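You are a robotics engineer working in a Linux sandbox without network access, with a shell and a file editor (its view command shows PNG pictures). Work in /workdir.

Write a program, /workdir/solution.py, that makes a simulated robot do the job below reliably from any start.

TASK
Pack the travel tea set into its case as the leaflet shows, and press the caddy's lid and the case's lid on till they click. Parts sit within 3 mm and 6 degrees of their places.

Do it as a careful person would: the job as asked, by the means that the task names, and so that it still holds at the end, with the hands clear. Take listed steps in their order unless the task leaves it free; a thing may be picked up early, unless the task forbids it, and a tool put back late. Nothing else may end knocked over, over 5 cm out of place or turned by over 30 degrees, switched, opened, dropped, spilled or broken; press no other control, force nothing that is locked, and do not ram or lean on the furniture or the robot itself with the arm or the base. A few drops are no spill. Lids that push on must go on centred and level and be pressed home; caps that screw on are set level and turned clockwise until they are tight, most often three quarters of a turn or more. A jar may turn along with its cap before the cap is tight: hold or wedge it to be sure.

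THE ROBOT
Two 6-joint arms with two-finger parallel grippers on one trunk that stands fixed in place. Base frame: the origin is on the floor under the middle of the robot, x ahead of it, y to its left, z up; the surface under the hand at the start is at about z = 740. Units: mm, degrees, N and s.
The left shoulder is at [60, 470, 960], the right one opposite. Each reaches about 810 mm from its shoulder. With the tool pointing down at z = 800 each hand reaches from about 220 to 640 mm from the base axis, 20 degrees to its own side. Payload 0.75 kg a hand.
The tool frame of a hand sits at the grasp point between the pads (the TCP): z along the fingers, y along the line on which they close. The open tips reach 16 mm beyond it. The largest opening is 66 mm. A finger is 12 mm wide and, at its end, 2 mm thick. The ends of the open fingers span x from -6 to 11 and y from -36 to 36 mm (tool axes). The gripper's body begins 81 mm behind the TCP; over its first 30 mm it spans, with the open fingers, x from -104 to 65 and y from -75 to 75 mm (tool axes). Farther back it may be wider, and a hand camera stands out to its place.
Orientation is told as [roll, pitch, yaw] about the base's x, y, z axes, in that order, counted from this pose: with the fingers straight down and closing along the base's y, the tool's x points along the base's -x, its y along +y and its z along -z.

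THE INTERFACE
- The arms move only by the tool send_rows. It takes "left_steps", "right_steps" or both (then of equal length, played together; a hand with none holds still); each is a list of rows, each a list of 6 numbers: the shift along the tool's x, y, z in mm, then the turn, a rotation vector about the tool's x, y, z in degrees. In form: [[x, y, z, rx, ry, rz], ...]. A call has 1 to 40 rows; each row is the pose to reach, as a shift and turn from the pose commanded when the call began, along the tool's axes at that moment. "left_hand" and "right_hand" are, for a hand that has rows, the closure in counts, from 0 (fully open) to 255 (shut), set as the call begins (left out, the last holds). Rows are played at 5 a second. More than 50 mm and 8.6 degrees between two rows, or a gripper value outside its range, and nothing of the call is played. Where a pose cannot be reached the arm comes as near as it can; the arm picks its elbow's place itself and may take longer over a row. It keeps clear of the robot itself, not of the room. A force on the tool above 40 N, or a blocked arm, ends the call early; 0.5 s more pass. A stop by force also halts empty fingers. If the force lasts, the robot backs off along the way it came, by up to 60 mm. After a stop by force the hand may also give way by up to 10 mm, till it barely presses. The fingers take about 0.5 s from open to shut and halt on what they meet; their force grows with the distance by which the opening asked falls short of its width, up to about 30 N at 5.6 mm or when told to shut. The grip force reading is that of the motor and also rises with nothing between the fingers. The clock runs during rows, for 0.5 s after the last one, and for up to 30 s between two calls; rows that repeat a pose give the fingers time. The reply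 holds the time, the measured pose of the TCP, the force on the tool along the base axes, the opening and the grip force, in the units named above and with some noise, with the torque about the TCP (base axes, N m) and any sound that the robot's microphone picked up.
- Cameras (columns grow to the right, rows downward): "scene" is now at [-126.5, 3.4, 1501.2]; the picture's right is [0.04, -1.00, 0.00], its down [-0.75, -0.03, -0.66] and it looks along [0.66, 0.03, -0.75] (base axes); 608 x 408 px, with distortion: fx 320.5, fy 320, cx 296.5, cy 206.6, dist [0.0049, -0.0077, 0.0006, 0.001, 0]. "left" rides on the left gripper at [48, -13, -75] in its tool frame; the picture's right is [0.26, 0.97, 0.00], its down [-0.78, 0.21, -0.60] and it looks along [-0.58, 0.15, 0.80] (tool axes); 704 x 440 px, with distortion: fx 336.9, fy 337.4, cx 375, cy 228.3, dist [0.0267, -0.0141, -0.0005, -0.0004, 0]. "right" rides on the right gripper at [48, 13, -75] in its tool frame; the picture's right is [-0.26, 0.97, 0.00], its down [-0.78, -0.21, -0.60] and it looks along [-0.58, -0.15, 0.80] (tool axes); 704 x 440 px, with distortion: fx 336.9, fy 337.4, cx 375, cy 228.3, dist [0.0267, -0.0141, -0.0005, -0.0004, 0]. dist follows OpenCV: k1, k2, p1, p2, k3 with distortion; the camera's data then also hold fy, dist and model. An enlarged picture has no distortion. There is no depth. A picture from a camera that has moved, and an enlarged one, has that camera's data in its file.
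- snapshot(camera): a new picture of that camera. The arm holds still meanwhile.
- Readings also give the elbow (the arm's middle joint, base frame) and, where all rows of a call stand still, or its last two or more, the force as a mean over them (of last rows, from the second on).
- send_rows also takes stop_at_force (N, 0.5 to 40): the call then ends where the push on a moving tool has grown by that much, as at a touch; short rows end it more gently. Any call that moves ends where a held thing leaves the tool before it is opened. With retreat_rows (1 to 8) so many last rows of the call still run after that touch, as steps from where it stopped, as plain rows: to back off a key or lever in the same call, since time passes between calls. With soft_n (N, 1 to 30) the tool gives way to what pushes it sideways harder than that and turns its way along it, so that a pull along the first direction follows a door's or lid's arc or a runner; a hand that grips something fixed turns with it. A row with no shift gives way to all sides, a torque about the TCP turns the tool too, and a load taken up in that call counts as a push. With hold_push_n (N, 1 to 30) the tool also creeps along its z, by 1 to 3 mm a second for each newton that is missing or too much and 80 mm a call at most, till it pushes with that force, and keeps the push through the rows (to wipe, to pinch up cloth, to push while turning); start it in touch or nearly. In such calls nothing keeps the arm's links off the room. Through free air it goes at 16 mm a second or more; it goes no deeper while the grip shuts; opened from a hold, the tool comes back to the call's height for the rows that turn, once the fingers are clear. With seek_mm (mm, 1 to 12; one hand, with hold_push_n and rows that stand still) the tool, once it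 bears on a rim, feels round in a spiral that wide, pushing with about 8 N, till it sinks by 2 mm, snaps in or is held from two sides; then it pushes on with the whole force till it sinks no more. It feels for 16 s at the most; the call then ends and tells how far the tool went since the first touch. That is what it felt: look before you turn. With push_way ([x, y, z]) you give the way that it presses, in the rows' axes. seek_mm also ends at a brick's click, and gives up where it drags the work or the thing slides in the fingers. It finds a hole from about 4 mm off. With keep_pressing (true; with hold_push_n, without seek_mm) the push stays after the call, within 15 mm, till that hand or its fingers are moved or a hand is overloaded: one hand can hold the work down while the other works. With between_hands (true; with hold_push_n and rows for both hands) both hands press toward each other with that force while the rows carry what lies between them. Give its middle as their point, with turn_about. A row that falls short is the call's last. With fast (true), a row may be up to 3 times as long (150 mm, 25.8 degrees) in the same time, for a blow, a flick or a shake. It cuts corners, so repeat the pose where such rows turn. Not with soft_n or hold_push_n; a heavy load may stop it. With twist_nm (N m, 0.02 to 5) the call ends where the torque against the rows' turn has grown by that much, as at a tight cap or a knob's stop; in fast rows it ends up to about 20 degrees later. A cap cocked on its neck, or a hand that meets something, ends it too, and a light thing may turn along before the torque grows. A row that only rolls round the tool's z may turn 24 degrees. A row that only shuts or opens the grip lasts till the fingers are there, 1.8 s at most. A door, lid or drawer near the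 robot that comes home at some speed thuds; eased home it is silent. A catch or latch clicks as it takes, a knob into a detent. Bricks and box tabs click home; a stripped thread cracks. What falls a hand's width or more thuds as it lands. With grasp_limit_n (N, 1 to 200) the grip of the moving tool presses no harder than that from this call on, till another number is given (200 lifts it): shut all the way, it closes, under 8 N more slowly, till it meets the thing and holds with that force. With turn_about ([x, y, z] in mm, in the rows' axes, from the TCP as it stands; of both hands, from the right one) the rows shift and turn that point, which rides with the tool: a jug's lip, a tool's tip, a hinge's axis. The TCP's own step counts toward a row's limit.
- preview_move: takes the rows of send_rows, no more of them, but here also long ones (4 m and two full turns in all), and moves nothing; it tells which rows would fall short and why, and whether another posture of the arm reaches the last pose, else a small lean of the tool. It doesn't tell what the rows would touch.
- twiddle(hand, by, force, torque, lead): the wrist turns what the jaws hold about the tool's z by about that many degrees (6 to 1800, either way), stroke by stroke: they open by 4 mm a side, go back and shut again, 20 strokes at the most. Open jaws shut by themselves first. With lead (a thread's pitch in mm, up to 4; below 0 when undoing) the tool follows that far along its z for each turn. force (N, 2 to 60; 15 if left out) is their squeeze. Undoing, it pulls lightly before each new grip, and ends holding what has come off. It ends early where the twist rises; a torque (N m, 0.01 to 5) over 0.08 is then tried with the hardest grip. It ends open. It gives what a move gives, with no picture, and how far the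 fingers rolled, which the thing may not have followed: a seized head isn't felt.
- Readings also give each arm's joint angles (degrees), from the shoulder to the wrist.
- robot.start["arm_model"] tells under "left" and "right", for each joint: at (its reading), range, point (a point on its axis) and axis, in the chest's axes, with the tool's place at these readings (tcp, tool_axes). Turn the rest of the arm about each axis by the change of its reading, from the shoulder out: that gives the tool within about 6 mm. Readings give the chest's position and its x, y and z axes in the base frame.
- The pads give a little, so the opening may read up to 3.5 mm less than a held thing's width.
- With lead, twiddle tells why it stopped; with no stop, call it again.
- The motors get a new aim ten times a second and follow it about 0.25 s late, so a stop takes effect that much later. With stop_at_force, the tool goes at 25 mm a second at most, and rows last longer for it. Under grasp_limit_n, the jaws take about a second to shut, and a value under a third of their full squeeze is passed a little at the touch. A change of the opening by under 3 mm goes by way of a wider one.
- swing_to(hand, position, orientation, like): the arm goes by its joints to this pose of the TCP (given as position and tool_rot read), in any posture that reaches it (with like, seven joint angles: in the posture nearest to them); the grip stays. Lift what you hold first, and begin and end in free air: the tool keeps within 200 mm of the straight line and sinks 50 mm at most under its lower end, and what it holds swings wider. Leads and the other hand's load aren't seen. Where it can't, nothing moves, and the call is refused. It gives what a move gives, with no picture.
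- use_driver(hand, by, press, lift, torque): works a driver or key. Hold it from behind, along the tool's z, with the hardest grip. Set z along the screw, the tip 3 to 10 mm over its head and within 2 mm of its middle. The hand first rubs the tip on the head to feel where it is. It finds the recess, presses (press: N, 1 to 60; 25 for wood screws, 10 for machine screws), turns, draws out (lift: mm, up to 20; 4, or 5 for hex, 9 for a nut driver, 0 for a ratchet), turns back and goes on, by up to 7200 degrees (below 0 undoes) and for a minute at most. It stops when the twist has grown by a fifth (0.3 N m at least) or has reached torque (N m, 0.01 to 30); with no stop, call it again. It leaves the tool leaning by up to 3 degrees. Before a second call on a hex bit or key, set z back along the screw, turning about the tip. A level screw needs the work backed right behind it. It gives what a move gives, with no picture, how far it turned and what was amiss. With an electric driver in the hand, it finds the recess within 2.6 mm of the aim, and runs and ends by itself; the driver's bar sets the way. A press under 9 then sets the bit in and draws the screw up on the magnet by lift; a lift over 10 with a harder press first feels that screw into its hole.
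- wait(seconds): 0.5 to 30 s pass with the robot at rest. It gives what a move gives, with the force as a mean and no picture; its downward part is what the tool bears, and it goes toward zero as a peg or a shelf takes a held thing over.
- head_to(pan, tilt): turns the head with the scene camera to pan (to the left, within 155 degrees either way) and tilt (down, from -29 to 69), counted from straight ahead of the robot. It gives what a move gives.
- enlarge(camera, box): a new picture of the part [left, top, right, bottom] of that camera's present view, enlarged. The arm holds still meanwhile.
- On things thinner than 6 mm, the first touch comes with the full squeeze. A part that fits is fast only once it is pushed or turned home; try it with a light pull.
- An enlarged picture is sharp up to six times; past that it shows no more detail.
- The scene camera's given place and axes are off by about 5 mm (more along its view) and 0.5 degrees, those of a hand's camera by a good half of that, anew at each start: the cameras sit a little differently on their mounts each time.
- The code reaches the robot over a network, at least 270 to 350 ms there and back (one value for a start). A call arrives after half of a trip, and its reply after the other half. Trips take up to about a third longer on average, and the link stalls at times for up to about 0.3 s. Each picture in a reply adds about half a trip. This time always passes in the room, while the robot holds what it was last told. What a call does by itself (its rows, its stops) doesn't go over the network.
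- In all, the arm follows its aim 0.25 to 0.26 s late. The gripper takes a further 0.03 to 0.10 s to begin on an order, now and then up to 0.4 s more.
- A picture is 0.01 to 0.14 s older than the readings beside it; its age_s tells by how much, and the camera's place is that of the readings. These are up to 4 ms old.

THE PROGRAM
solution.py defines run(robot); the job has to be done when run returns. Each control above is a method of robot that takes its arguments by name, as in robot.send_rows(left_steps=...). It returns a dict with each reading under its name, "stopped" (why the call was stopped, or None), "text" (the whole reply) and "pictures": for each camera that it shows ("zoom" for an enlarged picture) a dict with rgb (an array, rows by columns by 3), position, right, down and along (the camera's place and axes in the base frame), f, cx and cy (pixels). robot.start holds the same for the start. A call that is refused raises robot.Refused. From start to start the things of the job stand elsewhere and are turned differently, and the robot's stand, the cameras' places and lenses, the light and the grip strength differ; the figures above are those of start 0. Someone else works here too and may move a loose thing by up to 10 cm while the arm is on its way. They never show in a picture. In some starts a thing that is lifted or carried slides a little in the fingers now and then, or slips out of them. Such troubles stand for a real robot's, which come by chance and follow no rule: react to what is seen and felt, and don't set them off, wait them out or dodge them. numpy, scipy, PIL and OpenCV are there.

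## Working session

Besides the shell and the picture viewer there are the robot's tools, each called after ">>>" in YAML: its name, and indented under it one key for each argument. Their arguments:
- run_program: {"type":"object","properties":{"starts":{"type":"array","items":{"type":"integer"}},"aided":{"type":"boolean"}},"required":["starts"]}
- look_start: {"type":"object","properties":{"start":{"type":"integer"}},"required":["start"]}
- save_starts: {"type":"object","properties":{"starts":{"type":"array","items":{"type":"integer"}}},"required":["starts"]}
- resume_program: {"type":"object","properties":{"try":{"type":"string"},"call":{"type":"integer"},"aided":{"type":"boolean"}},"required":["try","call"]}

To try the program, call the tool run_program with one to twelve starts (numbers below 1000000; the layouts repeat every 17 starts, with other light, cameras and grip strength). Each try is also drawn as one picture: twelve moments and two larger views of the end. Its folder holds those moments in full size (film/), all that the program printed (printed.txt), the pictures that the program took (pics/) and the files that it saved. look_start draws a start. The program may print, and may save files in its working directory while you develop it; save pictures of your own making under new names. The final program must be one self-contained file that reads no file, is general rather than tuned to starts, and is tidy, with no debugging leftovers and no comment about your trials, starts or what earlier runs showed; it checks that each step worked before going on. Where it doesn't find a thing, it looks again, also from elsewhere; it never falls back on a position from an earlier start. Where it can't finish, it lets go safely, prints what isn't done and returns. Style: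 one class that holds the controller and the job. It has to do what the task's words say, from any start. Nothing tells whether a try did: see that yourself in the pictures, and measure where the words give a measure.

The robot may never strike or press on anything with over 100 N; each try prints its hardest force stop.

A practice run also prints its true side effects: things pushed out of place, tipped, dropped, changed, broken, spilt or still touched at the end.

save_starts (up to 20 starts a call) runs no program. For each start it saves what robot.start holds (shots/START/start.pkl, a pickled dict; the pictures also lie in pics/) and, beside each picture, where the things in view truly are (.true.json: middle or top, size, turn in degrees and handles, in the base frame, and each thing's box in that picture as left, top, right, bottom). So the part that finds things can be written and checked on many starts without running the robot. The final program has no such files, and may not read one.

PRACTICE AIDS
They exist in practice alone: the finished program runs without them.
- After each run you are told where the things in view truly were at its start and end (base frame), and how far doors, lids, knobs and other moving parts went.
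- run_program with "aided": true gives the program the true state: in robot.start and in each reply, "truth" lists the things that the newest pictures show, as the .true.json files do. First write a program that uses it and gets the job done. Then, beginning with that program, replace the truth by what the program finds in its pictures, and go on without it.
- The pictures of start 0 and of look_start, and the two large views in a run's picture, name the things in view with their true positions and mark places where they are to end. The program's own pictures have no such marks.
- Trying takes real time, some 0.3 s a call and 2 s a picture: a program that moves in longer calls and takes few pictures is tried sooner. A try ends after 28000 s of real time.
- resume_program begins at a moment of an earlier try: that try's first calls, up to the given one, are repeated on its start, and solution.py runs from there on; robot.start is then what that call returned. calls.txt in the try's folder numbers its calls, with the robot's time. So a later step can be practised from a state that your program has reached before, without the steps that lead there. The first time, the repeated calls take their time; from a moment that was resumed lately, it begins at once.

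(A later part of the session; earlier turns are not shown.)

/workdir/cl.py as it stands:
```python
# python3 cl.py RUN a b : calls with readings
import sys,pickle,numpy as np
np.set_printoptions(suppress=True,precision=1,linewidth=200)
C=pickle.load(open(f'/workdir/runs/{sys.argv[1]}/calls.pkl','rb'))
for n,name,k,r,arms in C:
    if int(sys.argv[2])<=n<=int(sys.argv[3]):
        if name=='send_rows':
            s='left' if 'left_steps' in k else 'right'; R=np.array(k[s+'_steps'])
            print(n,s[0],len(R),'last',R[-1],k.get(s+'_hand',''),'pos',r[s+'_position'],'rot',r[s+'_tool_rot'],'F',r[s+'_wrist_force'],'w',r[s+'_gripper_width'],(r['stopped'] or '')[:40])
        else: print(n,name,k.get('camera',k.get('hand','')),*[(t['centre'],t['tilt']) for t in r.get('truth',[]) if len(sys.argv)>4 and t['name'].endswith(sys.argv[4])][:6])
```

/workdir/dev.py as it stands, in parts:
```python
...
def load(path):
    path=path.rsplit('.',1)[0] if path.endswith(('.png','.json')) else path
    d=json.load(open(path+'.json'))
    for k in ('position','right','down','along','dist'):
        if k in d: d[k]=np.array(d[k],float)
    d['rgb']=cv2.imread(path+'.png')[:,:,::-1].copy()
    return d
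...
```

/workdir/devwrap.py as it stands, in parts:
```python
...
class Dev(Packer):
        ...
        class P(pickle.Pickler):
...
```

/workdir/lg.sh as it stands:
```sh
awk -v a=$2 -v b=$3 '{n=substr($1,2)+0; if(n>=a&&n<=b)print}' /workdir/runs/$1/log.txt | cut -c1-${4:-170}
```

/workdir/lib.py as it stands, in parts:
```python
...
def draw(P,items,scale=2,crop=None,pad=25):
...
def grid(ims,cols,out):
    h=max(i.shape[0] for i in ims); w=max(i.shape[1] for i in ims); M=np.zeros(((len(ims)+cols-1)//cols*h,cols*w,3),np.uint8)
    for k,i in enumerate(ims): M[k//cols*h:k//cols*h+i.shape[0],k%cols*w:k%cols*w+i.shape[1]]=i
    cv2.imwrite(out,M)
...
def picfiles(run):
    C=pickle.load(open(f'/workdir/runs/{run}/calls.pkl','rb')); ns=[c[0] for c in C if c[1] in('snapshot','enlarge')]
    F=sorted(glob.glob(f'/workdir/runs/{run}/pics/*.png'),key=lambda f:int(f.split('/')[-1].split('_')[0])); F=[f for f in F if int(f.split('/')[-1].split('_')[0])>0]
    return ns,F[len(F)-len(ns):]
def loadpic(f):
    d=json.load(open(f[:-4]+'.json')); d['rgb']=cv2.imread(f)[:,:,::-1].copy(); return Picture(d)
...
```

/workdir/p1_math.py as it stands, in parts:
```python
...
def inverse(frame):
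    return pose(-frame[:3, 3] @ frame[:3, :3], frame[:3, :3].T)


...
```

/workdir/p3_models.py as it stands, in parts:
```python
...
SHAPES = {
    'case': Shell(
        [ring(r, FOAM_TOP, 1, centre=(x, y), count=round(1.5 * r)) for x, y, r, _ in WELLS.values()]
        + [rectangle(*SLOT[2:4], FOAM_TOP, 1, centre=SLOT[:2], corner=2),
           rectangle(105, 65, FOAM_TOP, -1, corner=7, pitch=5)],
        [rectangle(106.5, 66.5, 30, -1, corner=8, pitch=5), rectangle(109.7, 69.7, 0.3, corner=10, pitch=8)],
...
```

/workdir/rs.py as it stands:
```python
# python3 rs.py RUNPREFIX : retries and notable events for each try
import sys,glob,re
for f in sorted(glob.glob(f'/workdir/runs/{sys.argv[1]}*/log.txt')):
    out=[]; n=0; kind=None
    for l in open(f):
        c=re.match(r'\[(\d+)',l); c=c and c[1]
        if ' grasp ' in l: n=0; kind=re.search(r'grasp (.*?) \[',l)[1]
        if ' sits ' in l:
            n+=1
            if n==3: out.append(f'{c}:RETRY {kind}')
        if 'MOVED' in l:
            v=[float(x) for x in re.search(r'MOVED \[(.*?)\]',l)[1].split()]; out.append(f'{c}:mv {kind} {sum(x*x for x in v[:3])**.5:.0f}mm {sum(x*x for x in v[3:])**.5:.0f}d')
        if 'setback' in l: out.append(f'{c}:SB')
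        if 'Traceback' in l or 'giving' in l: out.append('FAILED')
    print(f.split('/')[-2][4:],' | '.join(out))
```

```bash
cd /workdir; python3 rs.py 027; bash lg.sh 027_start69 10 60 200; python3 cl.py 027_start69 18 36 pitcher | cut -c1-220; ls runs/027_start69 runs/027_start69/pics | head -50
```

```text
start46 
start52 34:mv pitcher 7mm 6d | 398:RETRY cup
start54 366:SB
start55 242:mv cup 4mm 7d | 400:SB | 406:SB | 412:SB | 418:SB | 424:SB | 426:mv caddy 18mm 2d
start68 144:SB | 317:RETRY cup | 430:RETRY cup | 487:mv cup 4mm 7d
start69 31:SB | 124:SB | 159:SB | 194:SB | 229:SB | 264:SB | 299:SB | 334:SB | 369:SB | 404:SB | FAILED | FAILED
start70 259:mv cup 3mm 1d | 282:RETRY cup | 323:mv cup 3mm 5d
start73 158:mv pitcher 5mm 4d | 191:RETRY pitcher | 255:SB | 318:SB | 434:RETRY teapot lid
start74 
start75 464:RETRY caddy
start76 292:RETRY cup | 388:SB
start77 49:SB | 160:SB
[10 5s]     identify 16 lost [] case 0.82/372 [-0.9 -1.2 -0. ] t0/0 | strainer 0.82/148 [-3.1 3.2 0. ] t0/0
[12 15s]     identify 7 lost [] cup 0.78/90 [-3.7 -0.2 0. ] t0/0 | persimmon 0.77/46 [-2.1 -0.2 0. ] t0/0
[14 22s]     identify 3 lost [] caddy lid 0.70/187 [-0.4 -2.9 -0. ] t0/0 | scoop 0.83/158 [-0.6 -3.3 0.5] t0/0
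[18 34s]     identify 0 lost [] 
[20 41s]     identify 1 lost [] pitcher 0.67/82 [-2.1 -3.  0.5] t0/0
[20 41s]   grasp pitcher [360. -54.] right lean 0 cost 0
[22 48s]     see pitcher 0.66/124 [-1.7 -2.8 0.5] t0/0
[24 50s]     see pitcher 0.63/122 [-1.4 -3.  0.5] t0/0
[28 57s]    width 2.6
[30 59s]     see pitcher 0.62/59 [-1.6 -2.8 0.2] t1/1
[31 62s]   HEARD thud
[31 62s]   STOPPED stopped in row 8 (right hand): the held thing left the tool; the commanded pose is now the measured one
[31 62s] setback: the pitcher slipped out of the fingers.
[40 67s]     identify 15 lost ['pitcher'] case 0.82/372 [-1.4 -2.6 0.1] t0/0 | strainer 0.82/148 [-2.9 -1.9 0.1] t0/0
[42 77s]     identify 7 lost ['pitcher'] cup 0.78/90 [ 0.6 -1.5 -0. ] t0/0 | cup 0.75/90 [ 1.5 -1.2 -0. ] t0/0
[44 84s]     identify 3 lost ['pitcher'] scoop 0.83/158 [-0.2 -1.7 0.5] t0/0 | caddy lid 0.68/187 [ 0.5 -1.5 -0. ] t0/0
[46 91s]     identify 6 lost ['pitcher'] persimmon 0.74/72 [ 2.8 -0.3 0. ] t0/0 | cup 0.77/90 [ 4. -0.6 -0. ] t0/0
[48 99s]     identify 2 lost ['pitcher'] case 0.83/372 [-0.1 -2.4 0.1] t0/0 | scoop 0.77/167 [ 1.1 -1.7 0.5] t0/0
[50 106s]     identify 5 lost ['pitcher'] cup 0.85/72 [ 3.1 -0.6 0. ] t0/0 | cup 0.86/72 [ 1.4 -1.7 -0. ] t0/0
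[52 113s]     identify 1 lost ['pitcher'] cup 0.85/72 [ 1.5 -1.4 -0. ] t0/0
[56 125s]     identify 0 lost ['pitcher'] 
[58 131s]     identify 0 lost ['pitcher'] 
[60 139s]     identify 0 lost ['pitcher'] 
18 snapshot right ([362.0, -51.0, 767.0], 0)
19 r 8 last [ 31.3 210.9  -2.6  -0.6   0.2   0. ] 0 pos [352.7, -120.7, 915.9] rot [-0.1, 0.1, 0.0] F [-2.2, -1.7, -1.1] w 65.7 
20 snapshot right ([362.0, -51.0, 767.0], 0)
21 r 12 last [ 40.7  71.6  49.9  -1.1  -0.3 -61. ] 0 pos [314.6, -49.0, 865.0] rot [0.4, -0.4, 60.8] F [0.5, 0.1, 0.6] w 65.7 
22 snapshot right ([362.0, -51.0, 767.0], 0)
23 r 7 last [-28.   -3.6  43.9   0.5  -0.1  -0.6]  pos [331.5, -24.1, 822.4] rot [-0.1, -0.8, 61.6] F [3.2, 3.8, 0.0] w 65.7 
24 snapshot right ([362.0, -51.0, 767.0], 0)
25 r 4 last [-0.4 -1.5  8.6 -0.2 -0.   1.6] 185 pos [331.5, -24.0, 812.7] rot [0.3, -0.6, 60.3] F [0.5, 1.6, -0.2] w 18.6 
26 r 5 last [ 0.3  0.3 18.   0.  -0.  -0.1]  pos [332.3, -23.7, 794.2] rot [0.2, -1.0, 60.3] F [4.7, 7.2, 0.3] w 18.6 
27 r 3 last [-2.5 -0.  -7.6  0.  -0.8  0. ]  pos [332.4, -24.4, 794.8] rot [0.1, -0.8, 60.3] F [1.9, 2.7, -1.7] w 18.6 
28 r 2 last [0. 0. 0. 0. 0. 0.] 255 pos [331.9, -24.1, 795.2] rot [0.3, -0.8, 60.2] F [-0.8, -0.6, -0.3] w 2.6 
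29 r 5 last [ -1.4   0.2 -25.2  -0.1  -0.2  -0.1]  pos [331.9, -23.9, 819.0] rot [0.3, -0.9, 60.2] F [-0.8, -0.2, -3.4] w 2.6 
30 snapshot right ([362.0, -50.0, 792.0], 1)
31 r 15 last [ 182.5 -241.2  -47.     1.2   -0.    38.6]  pos [379.2, -132.5, 907.6] rot [0.5, -1.9, 45.0] F [-7.6, -5.9, -1.4] w 0.0 stopped in row 8 (right hand): the held 
32 r 12 last [ 237.4 -197.8 -195.3    1.6   -0.4   41.8] 0 pos [349.7, -440.1, 1087.9] rot [0.6, -0.9, 3.9] F [-3.0, -0.5, -5.9] w 66.1 
33 swing_to right ([110.0, -31.0, 175.0], 90)
34 snapshot scene ([110.0, -31.0, 175.0], 90)
35 enlarge scene ([110.0, -31.0, 175.0], 90)
36 enlarge scene ([110.0, -31.0, 175.0], 90)
runs/027_start69:
calls.pkl
calls.txt
film
film.png
log.pkl
log.txt
pics
printed.txt
solution.py
state_0_20.pkl

runs/027_start69/pics:
000_left.json
000_left.png
000_right.json
000_right.png
000_scene.json
000_scene.png
005_scene.json
005_scene.png
006_zoom.json
006_zoom.png
007_zoom.json
007_zoom.png
008_zoom.json
008_zoom.png
009_zoom.json
009_zoom.png
010_zoom.json
010_zoom.png
011_zoom.json
011_zoom.png
014_left.json
014_left.png
017_left.json
017_left.png
022_right.json
022_right.png
025_right.json
025_right.png
028_right.json
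028_right.png
030_right.json
030_right.png
037_right.json
037_right.png
043_scene.json
043_scene.png
044_zoom.json
```

View /workdir/runs/027_start69/film.png

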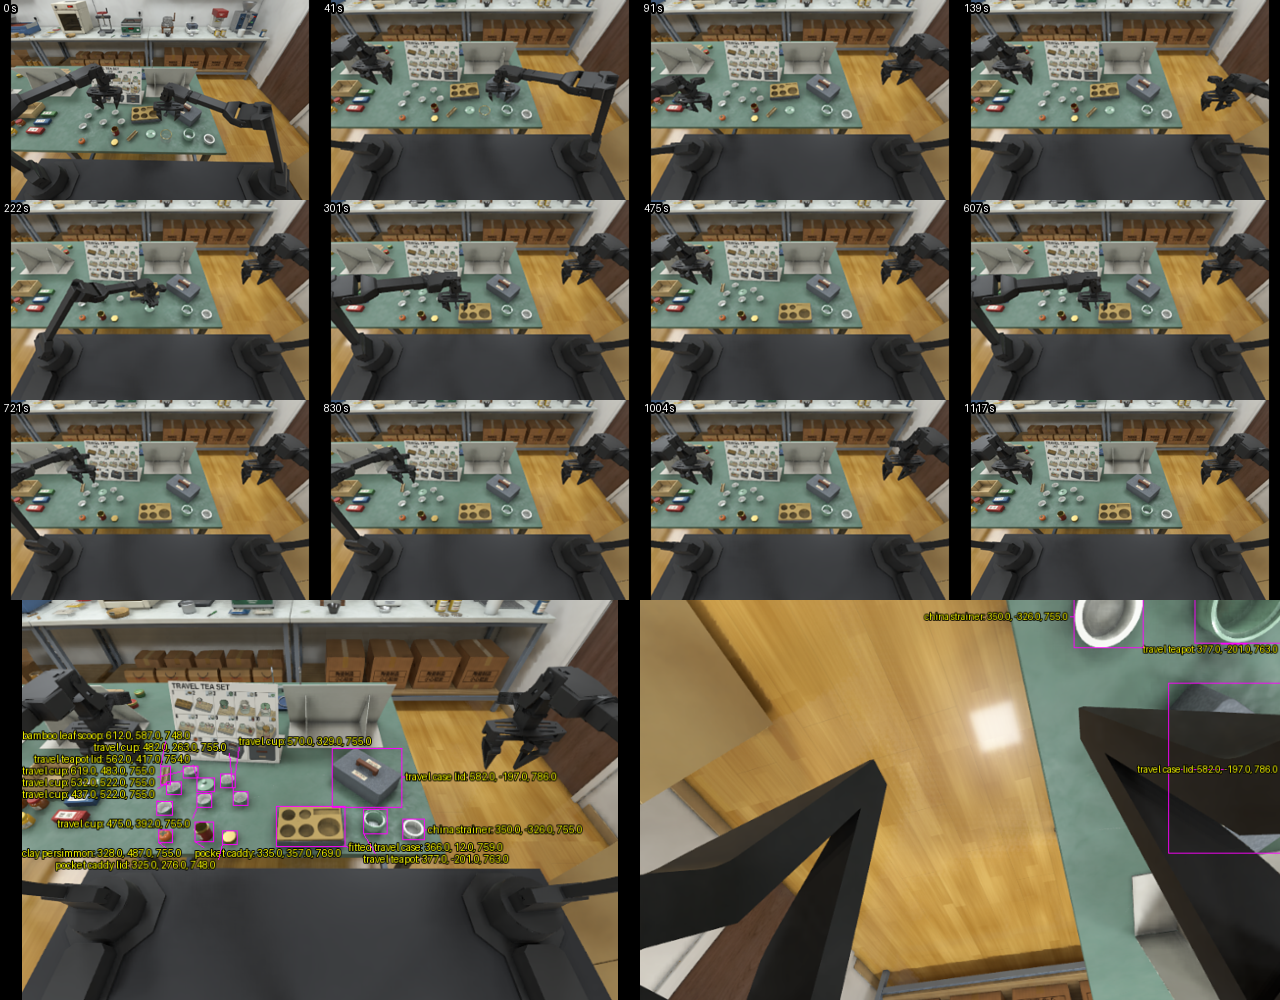

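```bash
cd /workdir && cat > slips.py <<'EOF'
import pickle,glob,sys,numpy as np
np.set_printoptions(suppress=True,precision=0,linewidth=200)
N={'pitcher':'glass pitcher','teapot':'travel teapot','strainer':'china strainer','teapot lid':'travel teapot lid','cup':'travel cup','caddy':'pocket caddy','persimmon':'clay persimmon','scoop':'bamboo leaf scoop','caddy lid':'pocket caddy lid','case lid':'travel case lid','case':'fitted travel case'}
for f in sorted(glob.glob(f'runs/{sys.argv[1]}*/calls.pkl')):
    C=pickle.load(open(f,'rb')); g={}; picks=0
    for i,(n,name,k,r,arms) in enumerate(C):
        if name!='send_rows': continue
        s='left' if 'left_steps' in k else 'right'; load=arms[s=='right'][1]
        if k.get(s+'_hand')==255 and len(k[s+'_steps'])==2: g[s]=(n,r['time'],np.array(r[s+'_position']),r[s+'_gripper_width']); picks+=1
        if load and (r[s+'_gripper_width']<0.9 or 'left the tool' in str(r['stopped'])):
            p=np.array(r[s+'_position']); after=''
            for c in C[i+1:i+14]:
                if c[1]=='snapshot':
                    T=[t for t in c[3].get('truth',[]) if t['name']==N[load]]
                    if T: t=min(T,key=lambda t:np.hypot(*(np.array(t['centre'])-p)[:2])); after=f"{np.array(t['centre'])} tilt {t['tilt']}"; break
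            print(f[5:16],n,load,f'pick#{picks}',f'calls+{n-g[s][0]} t+{r["time"]-g[s][1]:.1f}','moved',p-g[s][2],'from',g[s][2],str(r['stopped'])[11:17],'/',len(k[s+'_steps']),r.get('heard',''),'->',after)
EOF
python3 slips.py 02; python3 - <<'EOF'
import pickle,numpy as np
np.set_printoptions(suppress=True,precision=1,linewidth=200)
C=pickle.load(open('/workdir/runs/027_start69/calls.pkl','rb'))
print(np.array(C[30][2]['right_steps'])); print(C[30][3]['text'][:900])
EOF
```

```text
023_start19 145 strainer pick#6 calls+3 t+5.0 moved [-10. 122.  86.] from [ 394. -414.  780.] row 8  / 17  -> [ 383. -376.  755.] tilt 0
023_start24 354 cup pick#13 calls+1 t+2.7 moved [ 0.  0. 24.] from [466. 238. 776.] row 5  / 5  -> [464. 236. 755.] tilt 0
023_start31 32 teapot lid pick#1 calls+3 t+5.2 moved [138. 163.  36.] from [290.  58. 774.] row 9  / 11  -> [339. 122. 754.] tilt 0
024_start47 289 cup pick#11 calls+3 t+5.0 moved [ -81. -104.   78.] from [578. 351. 778.] row 8  / 15  -> [570. 344. 755.] tilt 0
024_start47 602 case lid pick#22 calls+1 t+1.9 moved [ 2.  1. 33.] from [ 621. -264.  830.]  / 5  -> [ 618. -267.  786.] tilt 0
024_start48 154 teapot pick#6 calls+1 t+1.9 moved [-1. -0. 26.] from [ 308. -178.  794.]  / 5  -> [ 335. -199.  763.] tilt 0
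025_start55 32 teapot lid pick#1 calls+1 t+2.5 moved [ 0.  1. 26.] from [327.  -5. 777.] row 5  / 5  -> [317.   3. 754.] tilt 0
027_start68 144 teapot pick#6 calls+3 t+4.9 moved [ -0. 103.  76.] from [ 364. -313.  792.] row 8  / 17  -> [ 341. -289.  763.] tilt 0
027_start69 31 pitcher pick#1 calls+3 t+5.1 moved [  47. -108.  112.] from [332. -24. 795.] row 8  / 15 thud -> [110. -31. 175.] tilt 90
027_start76 388 caddy pick#14 calls+3 t+5.2 moved [  -3. -150.   70.] from [384. 408. 792.] row 8  / 12  -> [381. 345. 769.] tilt 0
027_start77 160 teapot pick#6 calls+3 t+5.1 moved [ -0. 133.  77.] from [ 345. -283.  792.] row 8  / 14  -> [ 328. -257.  763.] tilt 0
[[  -3.3    0.9  -36.3   -0.    -1.1    0.1]
 [  -3.2    1.1  -63.8   -0.    -1.1    0. ]
 [  -3.     1.3  -91.4   -0.    -1.1    0. ]
 [  21.3  -30.2  -87.4    0.2   -0.8    5.1]
 [  43.9  -60.4  -87.2    0.4   -0.9   10. ]
 [  66.5  -90.6  -87.1    0.6   -0.9   14.8]
 [  89.3 -120.8  -87.4    0.8   -1.    19.6]
 [ 112.  -150.8  -87.9    0.9   -1.1   24.3]
 [ 134.9 -181.   -88.6    1.1   -1.2   29.1]
 [ 157.8 -211.3  -89.6    1.4   -1.3   33.8]
 [ 180.8 -241.5  -90.9    1.6   -1.4   38.6]
 [ 182.7 -240.7  -65.4    1.3   -0.3   38.6]
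 [ 184.6 -239.9  -40.     0.9    0.9   38.6]
 [ 184.6 -239.9  -40.     0.9    0.9   38.6]
 [ 182.5 -241.2  -47.     1.2   -0.    38.6]]
time: 62.3
left_position: [340.4, 450.0, 1064.7]
left_tool_rot: [0.3, 0.9, 0.2]
left_wrist_force: [3.7, -1.3, 2.5]
left_ft_torque: [0.04, 0.29, 0.04]
left_gripper_width: 66.0
left_gripper_force: 0.1
left_joint angles: [4.2, -14.2, 0.0, 104.3, -0.2, 90.8, 4.3]
left_elbow: [44.0, 470.3, 1263.1]
right_position: [379.2, -132.5, 907.6]
right_tool_rot: [0.5, -1.9, 45.0]
right_wrist_force: [-7.6, -5.9, -1.4]
right_ft_torque: [-0.04, -0.16, 0.02]
right_gripper_width: 0.0
right_gripper_force: 14.8
right_joint angles: [46.4, 24.0, 0.0, 86.0, 0.4, 68.2, 1.2]
right_elbow: [181.9, -343.0, 1210.1]
right joints allow a turn about the tool's z of: [170.0, -170.0]
chest position: [0.1, -0.2, 960.0]
chest axes: [[1.0, -0.0001, 0.0], [0.0001, 1.0, -0.0001], [0.0, 0.0001, 1.0]]
head pan, tilt: [0.0, 52.0]
heard: thud
stopped in row 8 (right hand): the held thing left the tool; the commanded pose is now the 
```

```bash
cd /workdir && bash lg.sh 027_start55 385 440 200; python3 cl.py 027_start55 390 430 "pocket caddy" | cut -c1-200
```

```text
[386 666s]   lower 4.8 [ 0.   0.3 -0.7  0.1 -0.   0. ]
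[387 666s]     see case 0.71/42 [4.4 2.1 0.3] t0/0 | cup 0.68/42 [6. 2.8 0.7] t1/0 | cup 0.69/77 [6. 3.5 1.3] t0/0
[387 666s]   sits cup [-0.8  0.7  3.9] 0.5
[391 672s]     see case 0.80/56 [4.2 2.2 0.3] t0/0 | cup 0.77/90 [5.2 3.2 0.4] t1/0
[391 672s]   sits cup [-0.6  0.2  0.1] 0.6
[391 672s] packed: cup
[391 672s]   grasp caddy [505. 242.] left lean 10 cost 17
[393 676s]     see caddy 0.78/147 [ 2.6 4.5 -0.3] t0/0
[395 679s]     see caddy 0.77/140 [ 2.7 4.3 -0.2] t0/0
[398 685s]    width 42.1
[400 688s]     see caddy 0.20/123 [ 4.1 3.6 19.8] t0/1
[400 688s] setback: the caddy is not where it was.
[402 690s]     see caddy 0.20/124 [ 3.6 4. 19.8] t0/1
[405 696s]   lower 10.0 [ 4.2 -2.1 10.1 -0.6 -1.2 -0.1]
[406 699s]   lower -0.5 [ 7.6 -4.  20.  -1.  -2.  -0. ]
[406 699s] setback: something stands where the caddy was to go.
[408 701s]     see caddy 0.17/123 [ 4.7 3.3 19. ] t0/2
[411 707s]   lower 10.0 [ 3.5 -2.3  9.5 -0.5 -1.  -0. ]
[412 709s]   lower -0.5 [ 6.9 -4.4 19.6 -1.1 -2.  -0. ]
[412 709s] setback: something stands where the caddy was to go.
[414 711s]     see caddy 0.20/124 [ 4.8 3.8 18.7] t1/2
[417 717s]   lower 10.0 [ 2.6 -1.8  8.8 -0.3 -0.8  0.1]
[418 719s]   lower -0.5 [ 6.4 -3.8 18.8 -0.9 -1.8  0.2]
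[418 719s] setback: something stands where the caddy was to go.
[420 721s]     see caddy 0.21/116 [ 4.8 3.5 18. ] t1/2
[423 727s]   lower 10.0 [ 2.9 -1.   8.3 -0.4 -0.7  0.2]
[424 729s]   lower -0.5 [ 6.8 -2.9 18.5 -1.  -1.8  0.2]
[424 729s] setback: something stands where the caddy was to go.
[426 731s]   MOVED [  1.8 -14.6  10.    1.5   0.3   0.2] 0.2 0.77
[426 731s]     see caddy 0.77/119 [3.3 5.4 0.1] t2/2
[429 737s]   lower 10.0 [ 0.2 -0.3  0.9 -0.1 -0.1  0. ]
[430 739s]   lower -0.5 [ 0.5 -0.6  0.9 -0.1 -0.  -0. ]
[434 744s]     see caddy 0.78/144 [ 2.9 4.8 -0.3] t0/0
390 l 5 last [ 20.1   2.9 -33.9   0.1   0.2   0.3] 0 pos [385.7, -42.8, 869.2] rot [3.8, -13.5, -76.1] F [-0.5, 0.3, -2.3] w 65.6 
391 snapshot left ([502.0, 238.0, 769.0], 0)
392 l 10 last [251.  166.3 -48.5 -10.7   7.3 -46.5] 0 pos [480.5, 245.1, 868.9] rot [3.8, -9.9, -28.1] F [7.3, -4.6, -0.4] w 65.6 
393 snapshot left ([502.0, 238.0, 769.0], 0)
394 l 7 last [-16.5  -4.4  52.7   0.3   0.5   0.3]  pos [503.6, 231.7, 826.3] rot [3.5, -9.9, -28.1] F [-0.2, -0.3, -0.2] w 65.6 
395 snapshot left ([502.0, 238.0, 769.0], 0)
396 l 4 last [ 1.4 -0.4  8.6  0.  -0.1 -0.3] 15 pos [503.2, 232.0, 816.4] rot [3.3, -10.1, -27.8] F [5.9, -3.2, 0.5] w 61.9 
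397 l 6 last [ 4.4 -2.5 25.   0.2 -0.   0.2]  pos [503.3, 231.5, 791.3] rot [3.1, -9.8, -27.9] F [2.6, -2.1, 0.2] w 61.9 
398 l 2 last [0. 0. 0. 0. 0. 0.] 255 pos [503.4, 231.4, 791.3] rot [3.4, -9.9, -27.9] F [0.5, -0.3, 1.2] w 42.1 
399 l 5 last [ -8.5   2.6 -31.6  -0.3  -0.7  -0.3]  pos [503.0, 232.4, 815.3] rot [3.5, -9.5, -27.7] F [-2.4, 0.9, -3.1] w 36.7 
400 snapshot left ([500.0, 239.0, 773.0], 1)
401 l 5 last [ -7.3   4.  -46.2  -0.3   0.1  -0.4]  pos [502.3, 233.7, 862.0] rot [3.7, -9.5, -27.4] F [-2.8, 1.3, -4.8] w 36.7 
402 snapshot left ([499.0, 239.0, 820.0], 1)
403 l 5 last [ 7.4 -2.7 32.6  0.2  0.7  0.3]  pos [503.5, 232.1, 837.4] rot [3.5, -9.8, -27.5] F [-4.5, 3.6, -0.2] w 36.7 
404 l 4 last [ 3.1 -1.5 17.6  0.1 -0.   0.2]  pos [503.7, 232.3, 820.6] rot [3.6, -9.8, -27.8] F [-4.0, 1.4, -0.4] w 36.7 
405 l 4 last [ 3.1 -1.6 17.6  0.1 -0.   0.1]  pos [507.2, 229.6, 811.4] rot [3.4, -11.2, -27.9] F [3.2, -1.0, 9.9] w 36.7 
406 l 7 last [ 1.1 -0.9  9.9  0.1 -0.1  0.1]  pos [510.2, 227.6, 810.8] rot [3.3, -12.2, -28.0] F [-7.1, 3.8, 14.6] w 36.7 
407 l 6 last [-14.6   6.3 -78.3  -0.5  -0.6  -0.6]  pos [502.4, 234.3, 862.3] rot [3.7, -9.5, -27.2] F [-3.3, 1.6, -2.2] w 36.7 
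408 snapshot left ([498.0, 240.0, 821.0], 2)
409 l 5 last [ 7.6 -2.7 33.1  0.2  0.7  0.3]  pos [504.0, 232.6, 838.2] rot [3.5, -9.9, -27.4] F [-2.3, 0.7, -0.8] w 36.7 
410 l 4 last [ 3.1 -1.9 17.6  0.1 -0.   0.2]  pos [503.5, 232.0, 820.3] rot [3.7, -9.8, -27.8] F [-3.5, 1.7, -0.6] w 36.7 
411 l 4 last [ 3.1 -0.8 17.6  0.1 -0.   0. ]  pos [506.6, 229.4, 810.8] rot [3.5, -11.0, -27.9] F [-0.9, -0.7, 3.8] w 36.7 
412 l 7 last [ 1.1 -1.2  9.9  0.1 -0.1  0.1]  pos [509.5, 227.2, 810.4] rot [3.3, -12.2, -27.9] F [0.6, 0.7, 12.9] w 36.7 
413 l 6 last [-14.1   6.6 -75.5  -0.5  -0.3  -0.7]  pos [502.3, 234.2, 858.3] rot [3.9, -9.2, -27.3] F [-3.2, 1.8, -4.8] w 36.7 
414 snapshot left ([498.0, 240.0, 817.0], 2)
415 l 4 last [ 7.  -3.  30.4  0.2  0.4  0.3]  pos [504.0, 232.4, 839.0] rot [3.6, -9.9, -27.5] F [-1.9, 1.4, -0.5] w 36.7 
416 l 4 last [ 3.1 -1.5 17.6  0.1 -0.   0.1]  pos [503.1, 232.2, 819.7] rot [3.5, -9.7, -27.6] F [-1.0, 0.5, -0.8] w 36.7 
417 l 4 last [ 3.1 -1.5 17.6  0.1 -0.   0.1]  pos [505.8, 229.9, 810.2] rot [3.5, -10.8, -27.7] F [-0.5, -0.9, 9.2] w 36.7 
418 l 6 last [ 1.8 -0.9 10.3  0.1 -0.   0.1]  pos [509.1, 227.7, 809.6] rot [3.4, -11.9, -27.7] F [0.0, -0.2, 16.0] w 36.7 
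419 l 6 last [-14.    6.5 -75.5  -0.5  -0.3  -0.6]  pos [501.8, 234.2, 858.3] rot [3.9, -9.0, -27.4] F [-4.2, 2.4, -4.0] w 36.7 
420 snapshot left ([497.0, 240.0, 818.0], 2)
421 l 4 last [ 6.2 -2.9 30.   0.2  0.3  0.3]  pos [503.8, 232.1, 838.2] rot [3.5, -9.9, -27.8] F [-1.5, 0.1, -0.4] w 36.7 
422 l 4 last [ 3.1 -1.5 17.6  0.1 -0.   0.1]  pos [503.7, 232.3, 820.3] rot [3.6, -9.9, -27.7] F [2.0, -1.1, 0.2] w 36.7 
423 l 4 last [ 3.1 -1.6 17.6  0.1 -0.   0.2]  pos [506.1, 230.8, 809.6] rot [3.4, -10.7, -27.7] F [0.4, 0.1, 6.6] w 36.7 
424 l 6 last [ 1.1 -0.9  9.9  0.1 -0.1  0.1]  pos [509.5, 228.6, 809.3] rot [3.3, -11.9, -27.7] F [-4.7, 2.3, 14.5] w 36.7 
425 l 6 last [-14.1   5.7 -75.6  -0.5  -0.3  -0.5]  pos [502.1, 232.9, 858.9] rot [3.9, -9.3, -27.5] F [-2.0, 0.0, -3.9] w 36.7 
426 snapshot left ([497.0, 238.0, 819.0], 2)
427 l 3 last [ 0.2 -0.6  7.3  0.1 -1.8 -0. ]  pos [505.4, 231.4, 855.2] rot [3.6, -11.4, -27.5] F [4.2, -2.2, -2.5] w 36.7 
428 l 4 last [ 6.5 -2.3 23.5  0.1  0.7  0.2]  pos [504.6, 231.4, 837.1] rot [3.6, -11.4, -27.7] F [-2.2, 1.4, -1.0] w 36.7 
429 l 4 last [ 3.5 -1.5 17.5  0.1 -0.   0.1]  pos [504.4, 230.6, 819.8] rot [3.4, -11.6, -27.8] F [-1.9, 2.2, -1.5] w 36.7 
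430 l 5 last [ 1.3 -0.9  9.9  0.1 -0.1  0.1]  pos [504.7, 230.1, 809.3] rot [3.3, -11.5, -27.9] F [-2.5, 0.6, -1.0] w 36.7 
```

```bash
cd /workdir && bash lg.sh 027_start73 150 200 170 | head -32; awk '$0~/ sits pitcher| lower /{n=substr($1,2)+0; if(n>200&&n<300)print}' runs/027_start73/log.txt | cut -c1-100
```

```text
[154 279s]    width 3.1
[156 281s]     see pitcher 0.61/43 [4.3 1.1 0.1] t1/0
[158 285s]   MOVED [-1.  -2.6 -4.5  3.6  0.5 -1.9] 0.52 0.63
[158 285s]     see case 0.72/172 [5. 0.3 0.1] t0/0 | pitcher 0.63/38 [2.2 2.2 1.6] t4/1
[160 288s]     see case 0.76/128 [ 5.2 0. -0. ] t0/0 | pitcher 0.64/38 [1.6 1.6 2.1] t1/4
[168 301s]   lower 20.0 [ 0.6  1.9  9.4  0.4 -0.2  0.3]
[169 301s]     see case 0.77/113 [ 4.2 0.6 -0. ] t0/0 | pitcher 0.61/38 [1.3 2.3 1.9] t1/5
[169 301s]   sits pitcher [ 0.2  1.8 30.5] 0.6
[171 304s]     see case 0.75/115 [ 4.3 0.4 -0.1] t0/0 | pitcher 0.61/38 [1.1 2. 2.7] t1/5
[179 317s]   lower 20.0 [-1.3  2.6  7.7  0.8 -0.2  0.3]
[180 317s]     see case 0.76/112 [ 5.2 0.3 -0. ] t0/0 | pitcher 0.64/37 [0.7 2.3 2.5] t1/7
[180 317s]   sits pitcher [-2.2  2.2 29.1] 1.1
[182 320s]     see case 0.75/112 [5.1 0.3 0.1] t0/0 | pitcher 0.66/37 [0.5 2.2 3.2] t1/6
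[190 332s]   lower 20.0 [-1.3  1.7  8.9  1.1 -0.6  0.1]
[191 332s]     see case 0.76/113 [ 5.3 0.5 -0.1] t0/0 | pitcher 0.66/37 [-0.1 3.3 3.9] t1/8
[191 332s]   sits pitcher [-2.   2.2 30.5] 1.4
[193 335s]     see case 0.76/111 [5.2 0.2 0.1] t0/0 | pitcher 0.64/37 [-0.2 2.5 3.7] t1/8
[201 348s]   lower 20.0 [ 0.8  1.6 10.9  1.4 -0.8 -0. ]
[202 348s]   sits pitcher [ 2.1  2.  32.5] 1.5
[209 359s]   lower 20.0 [-0.   2.8 11.2  1.4 -0.7  0.2]
[210 359s]   sits pitcher [ 0.4  2.6 32.2] 1.6
[215 367s]   lower 20.0 [-0.   0.7 10.3  1.4 -0.9  0.4]
[216 367s]   sits pitcher [ 0.5  2.5 32.1] 1.8
[226 383s]   lower 20.0 [-1.4  3.7 10.9  1.7 -0.8  0.2]
[227 383s]   sits pitcher [-2.2  3.  32.3] 1.9
[234 394s]   lower 20.0 [-1.4  1.7 10.   1.6 -0.8  0.2]
[235 394s]   sits pitcher [-2.2  3.5 32.1] 2.2
[245 410s]   lower 20.0 [-0.6  3.5 11.4  2.4 -1.3  0.2]
[246 410s]   sits pitcher [ 1.6  3.5 33.5] 2.8
[254 423s]   lower 20.0 [ 0.6  1.  12.2  2.  -1.2  0. ]
[255 423s]   sits pitcher [ 2.9  3.4 34. ] 2.5
[260 433s]   lower 10.0 [-0.   0.2  1.3 -0.  -0.1  0. ]
[261 435s]   lower -0.5 [ 3.4  2.9  6.1  0.6 -0.8 -0.3]
[296 491s]   lower 0.5 [ 0.6 -0.  -0.4 -0.  -0.1 -0.2]
```

```bash
cd /workdir && cat > cow.py <<'EOF'
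# things that changed place while not held
import pickle,glob,sys,numpy as np
np.set_printoptions(suppress=True,precision=0,linewidth=200)
for f in sorted(glob.glob('runs/02[3457]*/calls.pkl')):
    C=pickle.load(open(f,'rb')); known={}; out=[]; shut=[]
    for n,name,k,r,arms in C:
        if name=='send_rows':
            s='left' if 'left_steps' in k else 'right'
            if k.get(s+'_hand')==255: shut.append((n,np.array(r[s+'_position'])))
        T=r.get('truth',[]) if name=='snapshot' else []
        for t in T:
            if t['name']=='travel cup' or 'tea bar' in t['name']: continue
            c=np.array(t['centre']); o=known.get(t['name'])
            if o is not None and np.hypot(*(c-o[1])[:2])>25 and abs(c[2]-o[1][2])<2 and c[2]<790:
                if not any(o[0]-3<=m<=n and np.hypot(*(p-o[1])[:2])<(130 if 'case' in t['name'] else 50) for m,p in shut) and not any(a[1] for a in arms) or False:
                    nxt=[m for m,p in shut if m>n]; out.append(f"{t['name']} {o[0]}-{n} {np.hypot(*(c-o[1])[:2]):.0f}mm")
                elif not any(o[0]-9<=m<=n and np.hypot(*(p-o[1])[:2])<(130 if 'case' in t['name'] else 50) for m,p in shut) and c[2]<770 and not any(a[1] and a[1] in t['name'] for a in arms):
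                    out.append(f"(carrying) {t['name']} {o[0]}-{n} {np.hypot(*(c-o[1])[:2]):.0f}mm")
            known[t['name']]=(n,c)
    sb=[l.split('setback: the')[1].strip()[:22]+'@'+l[1:].split()[0] for l in open(f.replace('calls.pkl','log.txt')) if 'is not where' in l]
    if out or sb: print(f[5:16],out,sb)
EOF
python3 cow.py
```

```text
023_start21 ['glass pitcher 20-22 73mm'] ['pitcher is not where i@147']
023_start23 [] ['cup is not where it wa@221']
023_start24 [] ['cup is not where it wa@295', 'cup is not where it wa@303']
023_start27 [] ['cup is not where it wa@337']
023_start29 ['glass pitcher 59-63 68mm'] ['pitcher is not where i@120']
023_start31 [] ['cup is not where it wa@265', 'cup is not where it wa@273', 'cup is not where it wa@301', 'cup is not where it wa@309']
024_start34 ['pocket caddy 77-85 94mm'] ['caddy is not where it @419']
024_start37 [] ['pitcher is not where i@108']
024_start41 [] ['teapot is not where it@184']
024_start46 ['travel teapot lid 208-210 53mm'] ['teapot lid is not wher@210']
024_start47 [] ['cup is not where it wa@302', 'cup is not where it wa@407']
024_start50 ['bamboo leaf scoop 448-450 69mm'] ['scoop is not where it @450']
025_start43 ['pocket caddy 34-42 88mm'] ['teapot is not where it@164']
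025_start45 [] ['cup is not where it wa@299']
025_start52 [] ['cup is not where it wa@284']
025_start55 ['pocket caddy 374-376 56mm'] ['caddy is not where it @511']
027_start54 ['pocket caddy lid 188-190 66mm'] ['caddy lid is not where@366']
027_start55 [] ['caddy is not where it @400']
027_start69 ['pocket caddy 66-70 96mm'] []
027_start73 [] ['teapot is not where it@318']
027_start77 ['glass pitcher 47-49 94mm'] ['pitcher is not where i@49']
```

```bash
cd /workdir && cat lib.py | head -70; cat refit.py | head -40; grep -h "see.*pitcher" runs/02[457]_*/log.txt | grep -o "pitcher 0\.[0-9]*/[0-9]*" | awk -F/ '{b=int($2/10)*10; c[b]++} END{for(k in c) print k,c[k]}' | sort -n | tr '\n' ';'
```

```text
import glob,pickle,json,time
exec(''.join(open(f).read() for f in sorted(glob.glob('/workdir/p[0-9]_*.py'))))
np.set_printoptions(suppress=True,linewidth=170,precision=2)
NAMES={'fitted travel case':'case','glass pitcher':'pitcher','travel teapot':'teapot','china strainer':'strainer','travel teapot lid':'teapot lid','travel cup':'cup','pocket caddy':'caddy','clay persimmon':'persimmon','bamboo leaf scoop':'scoop','pocket caddy lid':'caddy lid','travel case lid':'case lid'}
def tpose(t): return upright(t['centre'][0],t['centre'][1],t['foot_top_z'][0],t['yaw'])
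def draw(P,items,scale=2,crop=None,pad=25):
    im=cv2.resize(P.rgb[:,:,::-1],None,fx=scale,fy=scale,interpolation=cv2.INTER_CUBIC); allp=[]
    for shape,frame,col in items:
        e=P.visible_edges(shape,frame)
        if len(e)==0: continue
        px=P.trace(e,frame)[0]; allp.append(px)
        for u,v in px: cv2.circle(im,(int(((u+.5)*scale-.5)*8),int(((v+.5)*scale-.5)*8)),9,col,-1,cv2.LINE_AA,3)
    if crop and allp:
        p=np.vstack(allp); lo=np.maximum(p.min(0)-pad,0)*scale; hi=(p.max(0)+pad)*scale
        im=im[int(lo[1]):int(hi[1]),int(lo[0]):int(hi[0])]; k=crop/max(im.shape[:2]); im=cv2.resize(im,None,fx=k,fy=k,interpolation=cv2.INTER_AREA if k<1 else cv2.INTER_CUBIC)
    return im
def grid(ims,cols,out):
    h=max(i.shape[0] for i in ims); w=max(i.shape[1] for i in ims); M=np.zeros(((len(ims)+cols-1)//cols*h,cols*w,3),np.uint8)
    for k,i in enumerate(ims): M[k//cols*h:k//cols*h+i.shape[0],k%cols*w:k%cols*w+i.shape[1]]=i
    cv2.imwrite(out,M)
def survey_log(n):
    return pickle.load(open(glob.glob(f'/workdir/runs/01[56]_start{n}/log.pkl')[0],'rb'))
def picfiles(run):
    C=pickle.load(open(f'/workdir/runs/{run}/calls.pkl','rb')); ns=[c[0] for c in C if c[1] in('snapshot','enlarge')]
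    F=sorted(glob.glob(f'/workdir/runs/{run}/pics/*.png'),key=lambda f:int(f.split('/')[-1].split('_')[0])); F=[f for f in F if int(f.split('/')[-1].split('_')[0])>0]
    return ns,F[len(F)-len(ns):]
def loadpic(f):
    d=json.load(open(f[:-4]+'.json')); d['rgb']=cv2.imread(f)[:,:,::-1].copy(); return Picture(d)
def pic(run,n): return dict(zip(*picfiles(run)))[n]
def sheet(run,ns,cols=2,scale=1,box=None,out='v/a.png'):
    P=dict(zip(*picfiles(run))); ims=[cv2.imread(P[n]) for n in ns]
    if box: ims=[i[box[1]:box[3],box[0]:box[2]] for i in ims]
    grid([cv2.resize(i,None,fx=scale,fy=scale,interpolation=cv2.INTER_CUBIC if scale>1 else cv2.INTER_AREA) for i in ims],cols,out)
# refits parts resting in the case (after release) with a loose prior, relative to the case in the same picture
from lib import *
import sys,re,os
def samples(kind,prefix='023'):
    out=[]
    for d in sorted(glob.glob(f'/workdir/runs/{prefix}*/log.pkl')):
        run=d.split('/')[-2]; L=pickle.load(open(d,'rb')); P=dict(zip(*picfiles(run)))
        ns=[int(l[1:].split()[0]) for l in open(d.replace('log.pkl','log.txt')) if l.rstrip().endswith('packed: '+kind)]
        for n in ns:
            e=[x for x in L if x['n']==n and x['kind']==kind]; c=[x for x in L if x['n']==n and x['kind']=='case']
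            if e and c and c[0]['fit'] is not None: out.append((run,n,P[n],e[-1],c[0]))
    return out
def test(kind,S,shape):
    R=[]
    for run,n,f,e,c in S:
        P=loadpic(f); back=inverse(e['cam']); P.screens=[(SHAPES[k],back@w) for k,w in e['screens']]
        fit=P.refine(shape,e['fit'],e['fit'],spread(4,6),blurs=(1.5,1.2,1,1,1,1))
        case=dict(e['screens'])['case']; cam=inverse(case)@e['cam']; loc=cam@fit.frame
        a=unit(cam[:3,2]*[1,1,0]); b=np.cross(Z,a)
        st=min((s for s in LEAFLET if s.kind==kind),key=lambda s:norm(loc[:3,3]-[*PLACES[s.place],s.foot]))
        off=loc[:3,3]-[*PLACES[st.place],st.foot]; top=off+(loc[:3,2]-Z)*shape.height
        R.append([off@a,off@b,off[2],top@a,top@b,loc[:3,2]@a/RAD,loc[:3,2]@b/RAD,fit.score])
    R=np.array(R); print(f'{kind:10s}',len(R),'mean',R.mean(0),'sd',R.std(0))
if __name__=='__main__':
    print('foot along, across, z | top along, across | tilt along, across | score')
    for kind in ('pitcher','teapot','strainer','teapot lid','cup','caddy','caddy lid','persimmon','scoop'): test(kind,samples(kind),SHAPES[kind])
10 15;20 29;30 25;40 8;50 59;60 100;70 31;80 7;90 8;100 5;110 16;120 102;130 16;140 1;
```

```bash
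cd /workdir && python3 - <<'EOF'
from lib import *
run='027_start73'; L=pickle.load(open(f'runs/{run}/log.pkl','rb')); P=dict(zip(*picfiles(run))); ims=[]
for n in (156,158,160,292):
    es=[x for x in L if x['n']==n and x['kind']=='pitcher']
    if not es: n=min((x['n'] for x in L if x['kind']=='pitcher' and x['n']>288)); es=[x for x in L if x['n']==n and x['kind']=='pitcher']
    e=es[-1]; p=loadpic(P[n]); back=inverse(e['cam']); p.screens=[]
    ims.append(draw(p,[(SHAPES['pitcher'],back@e['before'],(0,0,255)),(SHAPES['pitcher'],e['fit'],(0,255,0))],scale=1))
    print(n,P[n],e['score'])
grid(ims,2,'v/a.png')
EOF
bash lg.sh 027_start73 142 156; bash lg.sh 027_start73 266 300
```

```text
156 /workdir/runs/027_start73/pics/188_right.png 0.6107721586271334
158 /workdir/runs/027_start73/pics/190_right.png 0.6332247935710914
160 /workdir/runs/027_start73/pics/192_right.png 0.6382684641561697
289 /workdir/runs/027_start73/pics/330_right.png 0.6163334510305133
[145 262s]     see case 0.79/249 [ 5.6 1.1 -0.1] t0/0
[145 262s]   grasp pitcher [ 323. -221.] right lean 5 cost 22
[147 266s]     see pitcher 0.61/122 [4.3 0.8 0.2] t0/0
[149 270s]     see pitcher 0.57/84 [4.2 0.8 0.1] t0/0
[154 279s]    width 3.1
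[156 281s]     see pitcher 0.61/43 [4.3 1.1 0.1] t1/0
[274 445s]     identify 16 lost [] case 0.83/372 [ 3.5 -0.5 0.1] t0/0 | teapot lid 0.83/96 [ 3.1 -0.5 0.2] t0/0
[274 445s]   grasp pitcher [ 331. -215.] right lean 5 cost 22
[276 457s]     see pitcher 0.61/128 [ 3.1 -1.1 0.1] t0/0
[278 460s]     see pitcher 0.58/125 [ 3. -1.5 0.2] t0/0
[287 475s]    width 2.9
[289 477s]     see pitcher 0.62/75 [ 1.9 -1.9 0.2] t1/0
[291 482s]     see case 0.68/119 [ 3.4 -1.1 0.3] t0/0 | pitcher 0.58/75 [ 3.6 -0.7 0.1] t0/1
[293 485s]     see case 0.64/107 [ 3.3 -0.9 0.3] t0/0 | pitcher 0.59/75 [ 3.3 -1.2 1. ] t1/1
[296 491s]   lower 0.5 [ 0.6 -0.  -0.4 -0.  -0.1 -0.2]
[300 496s]     see case 0.56/71 [ 2.7 -1.4 0.3] t0/0 | pitcher 0.64/74 [ 3.3 -0.3 0.1] t1/1
[300 496s]   sits pitcher [0.5 1.4 1.3] 0.8
```

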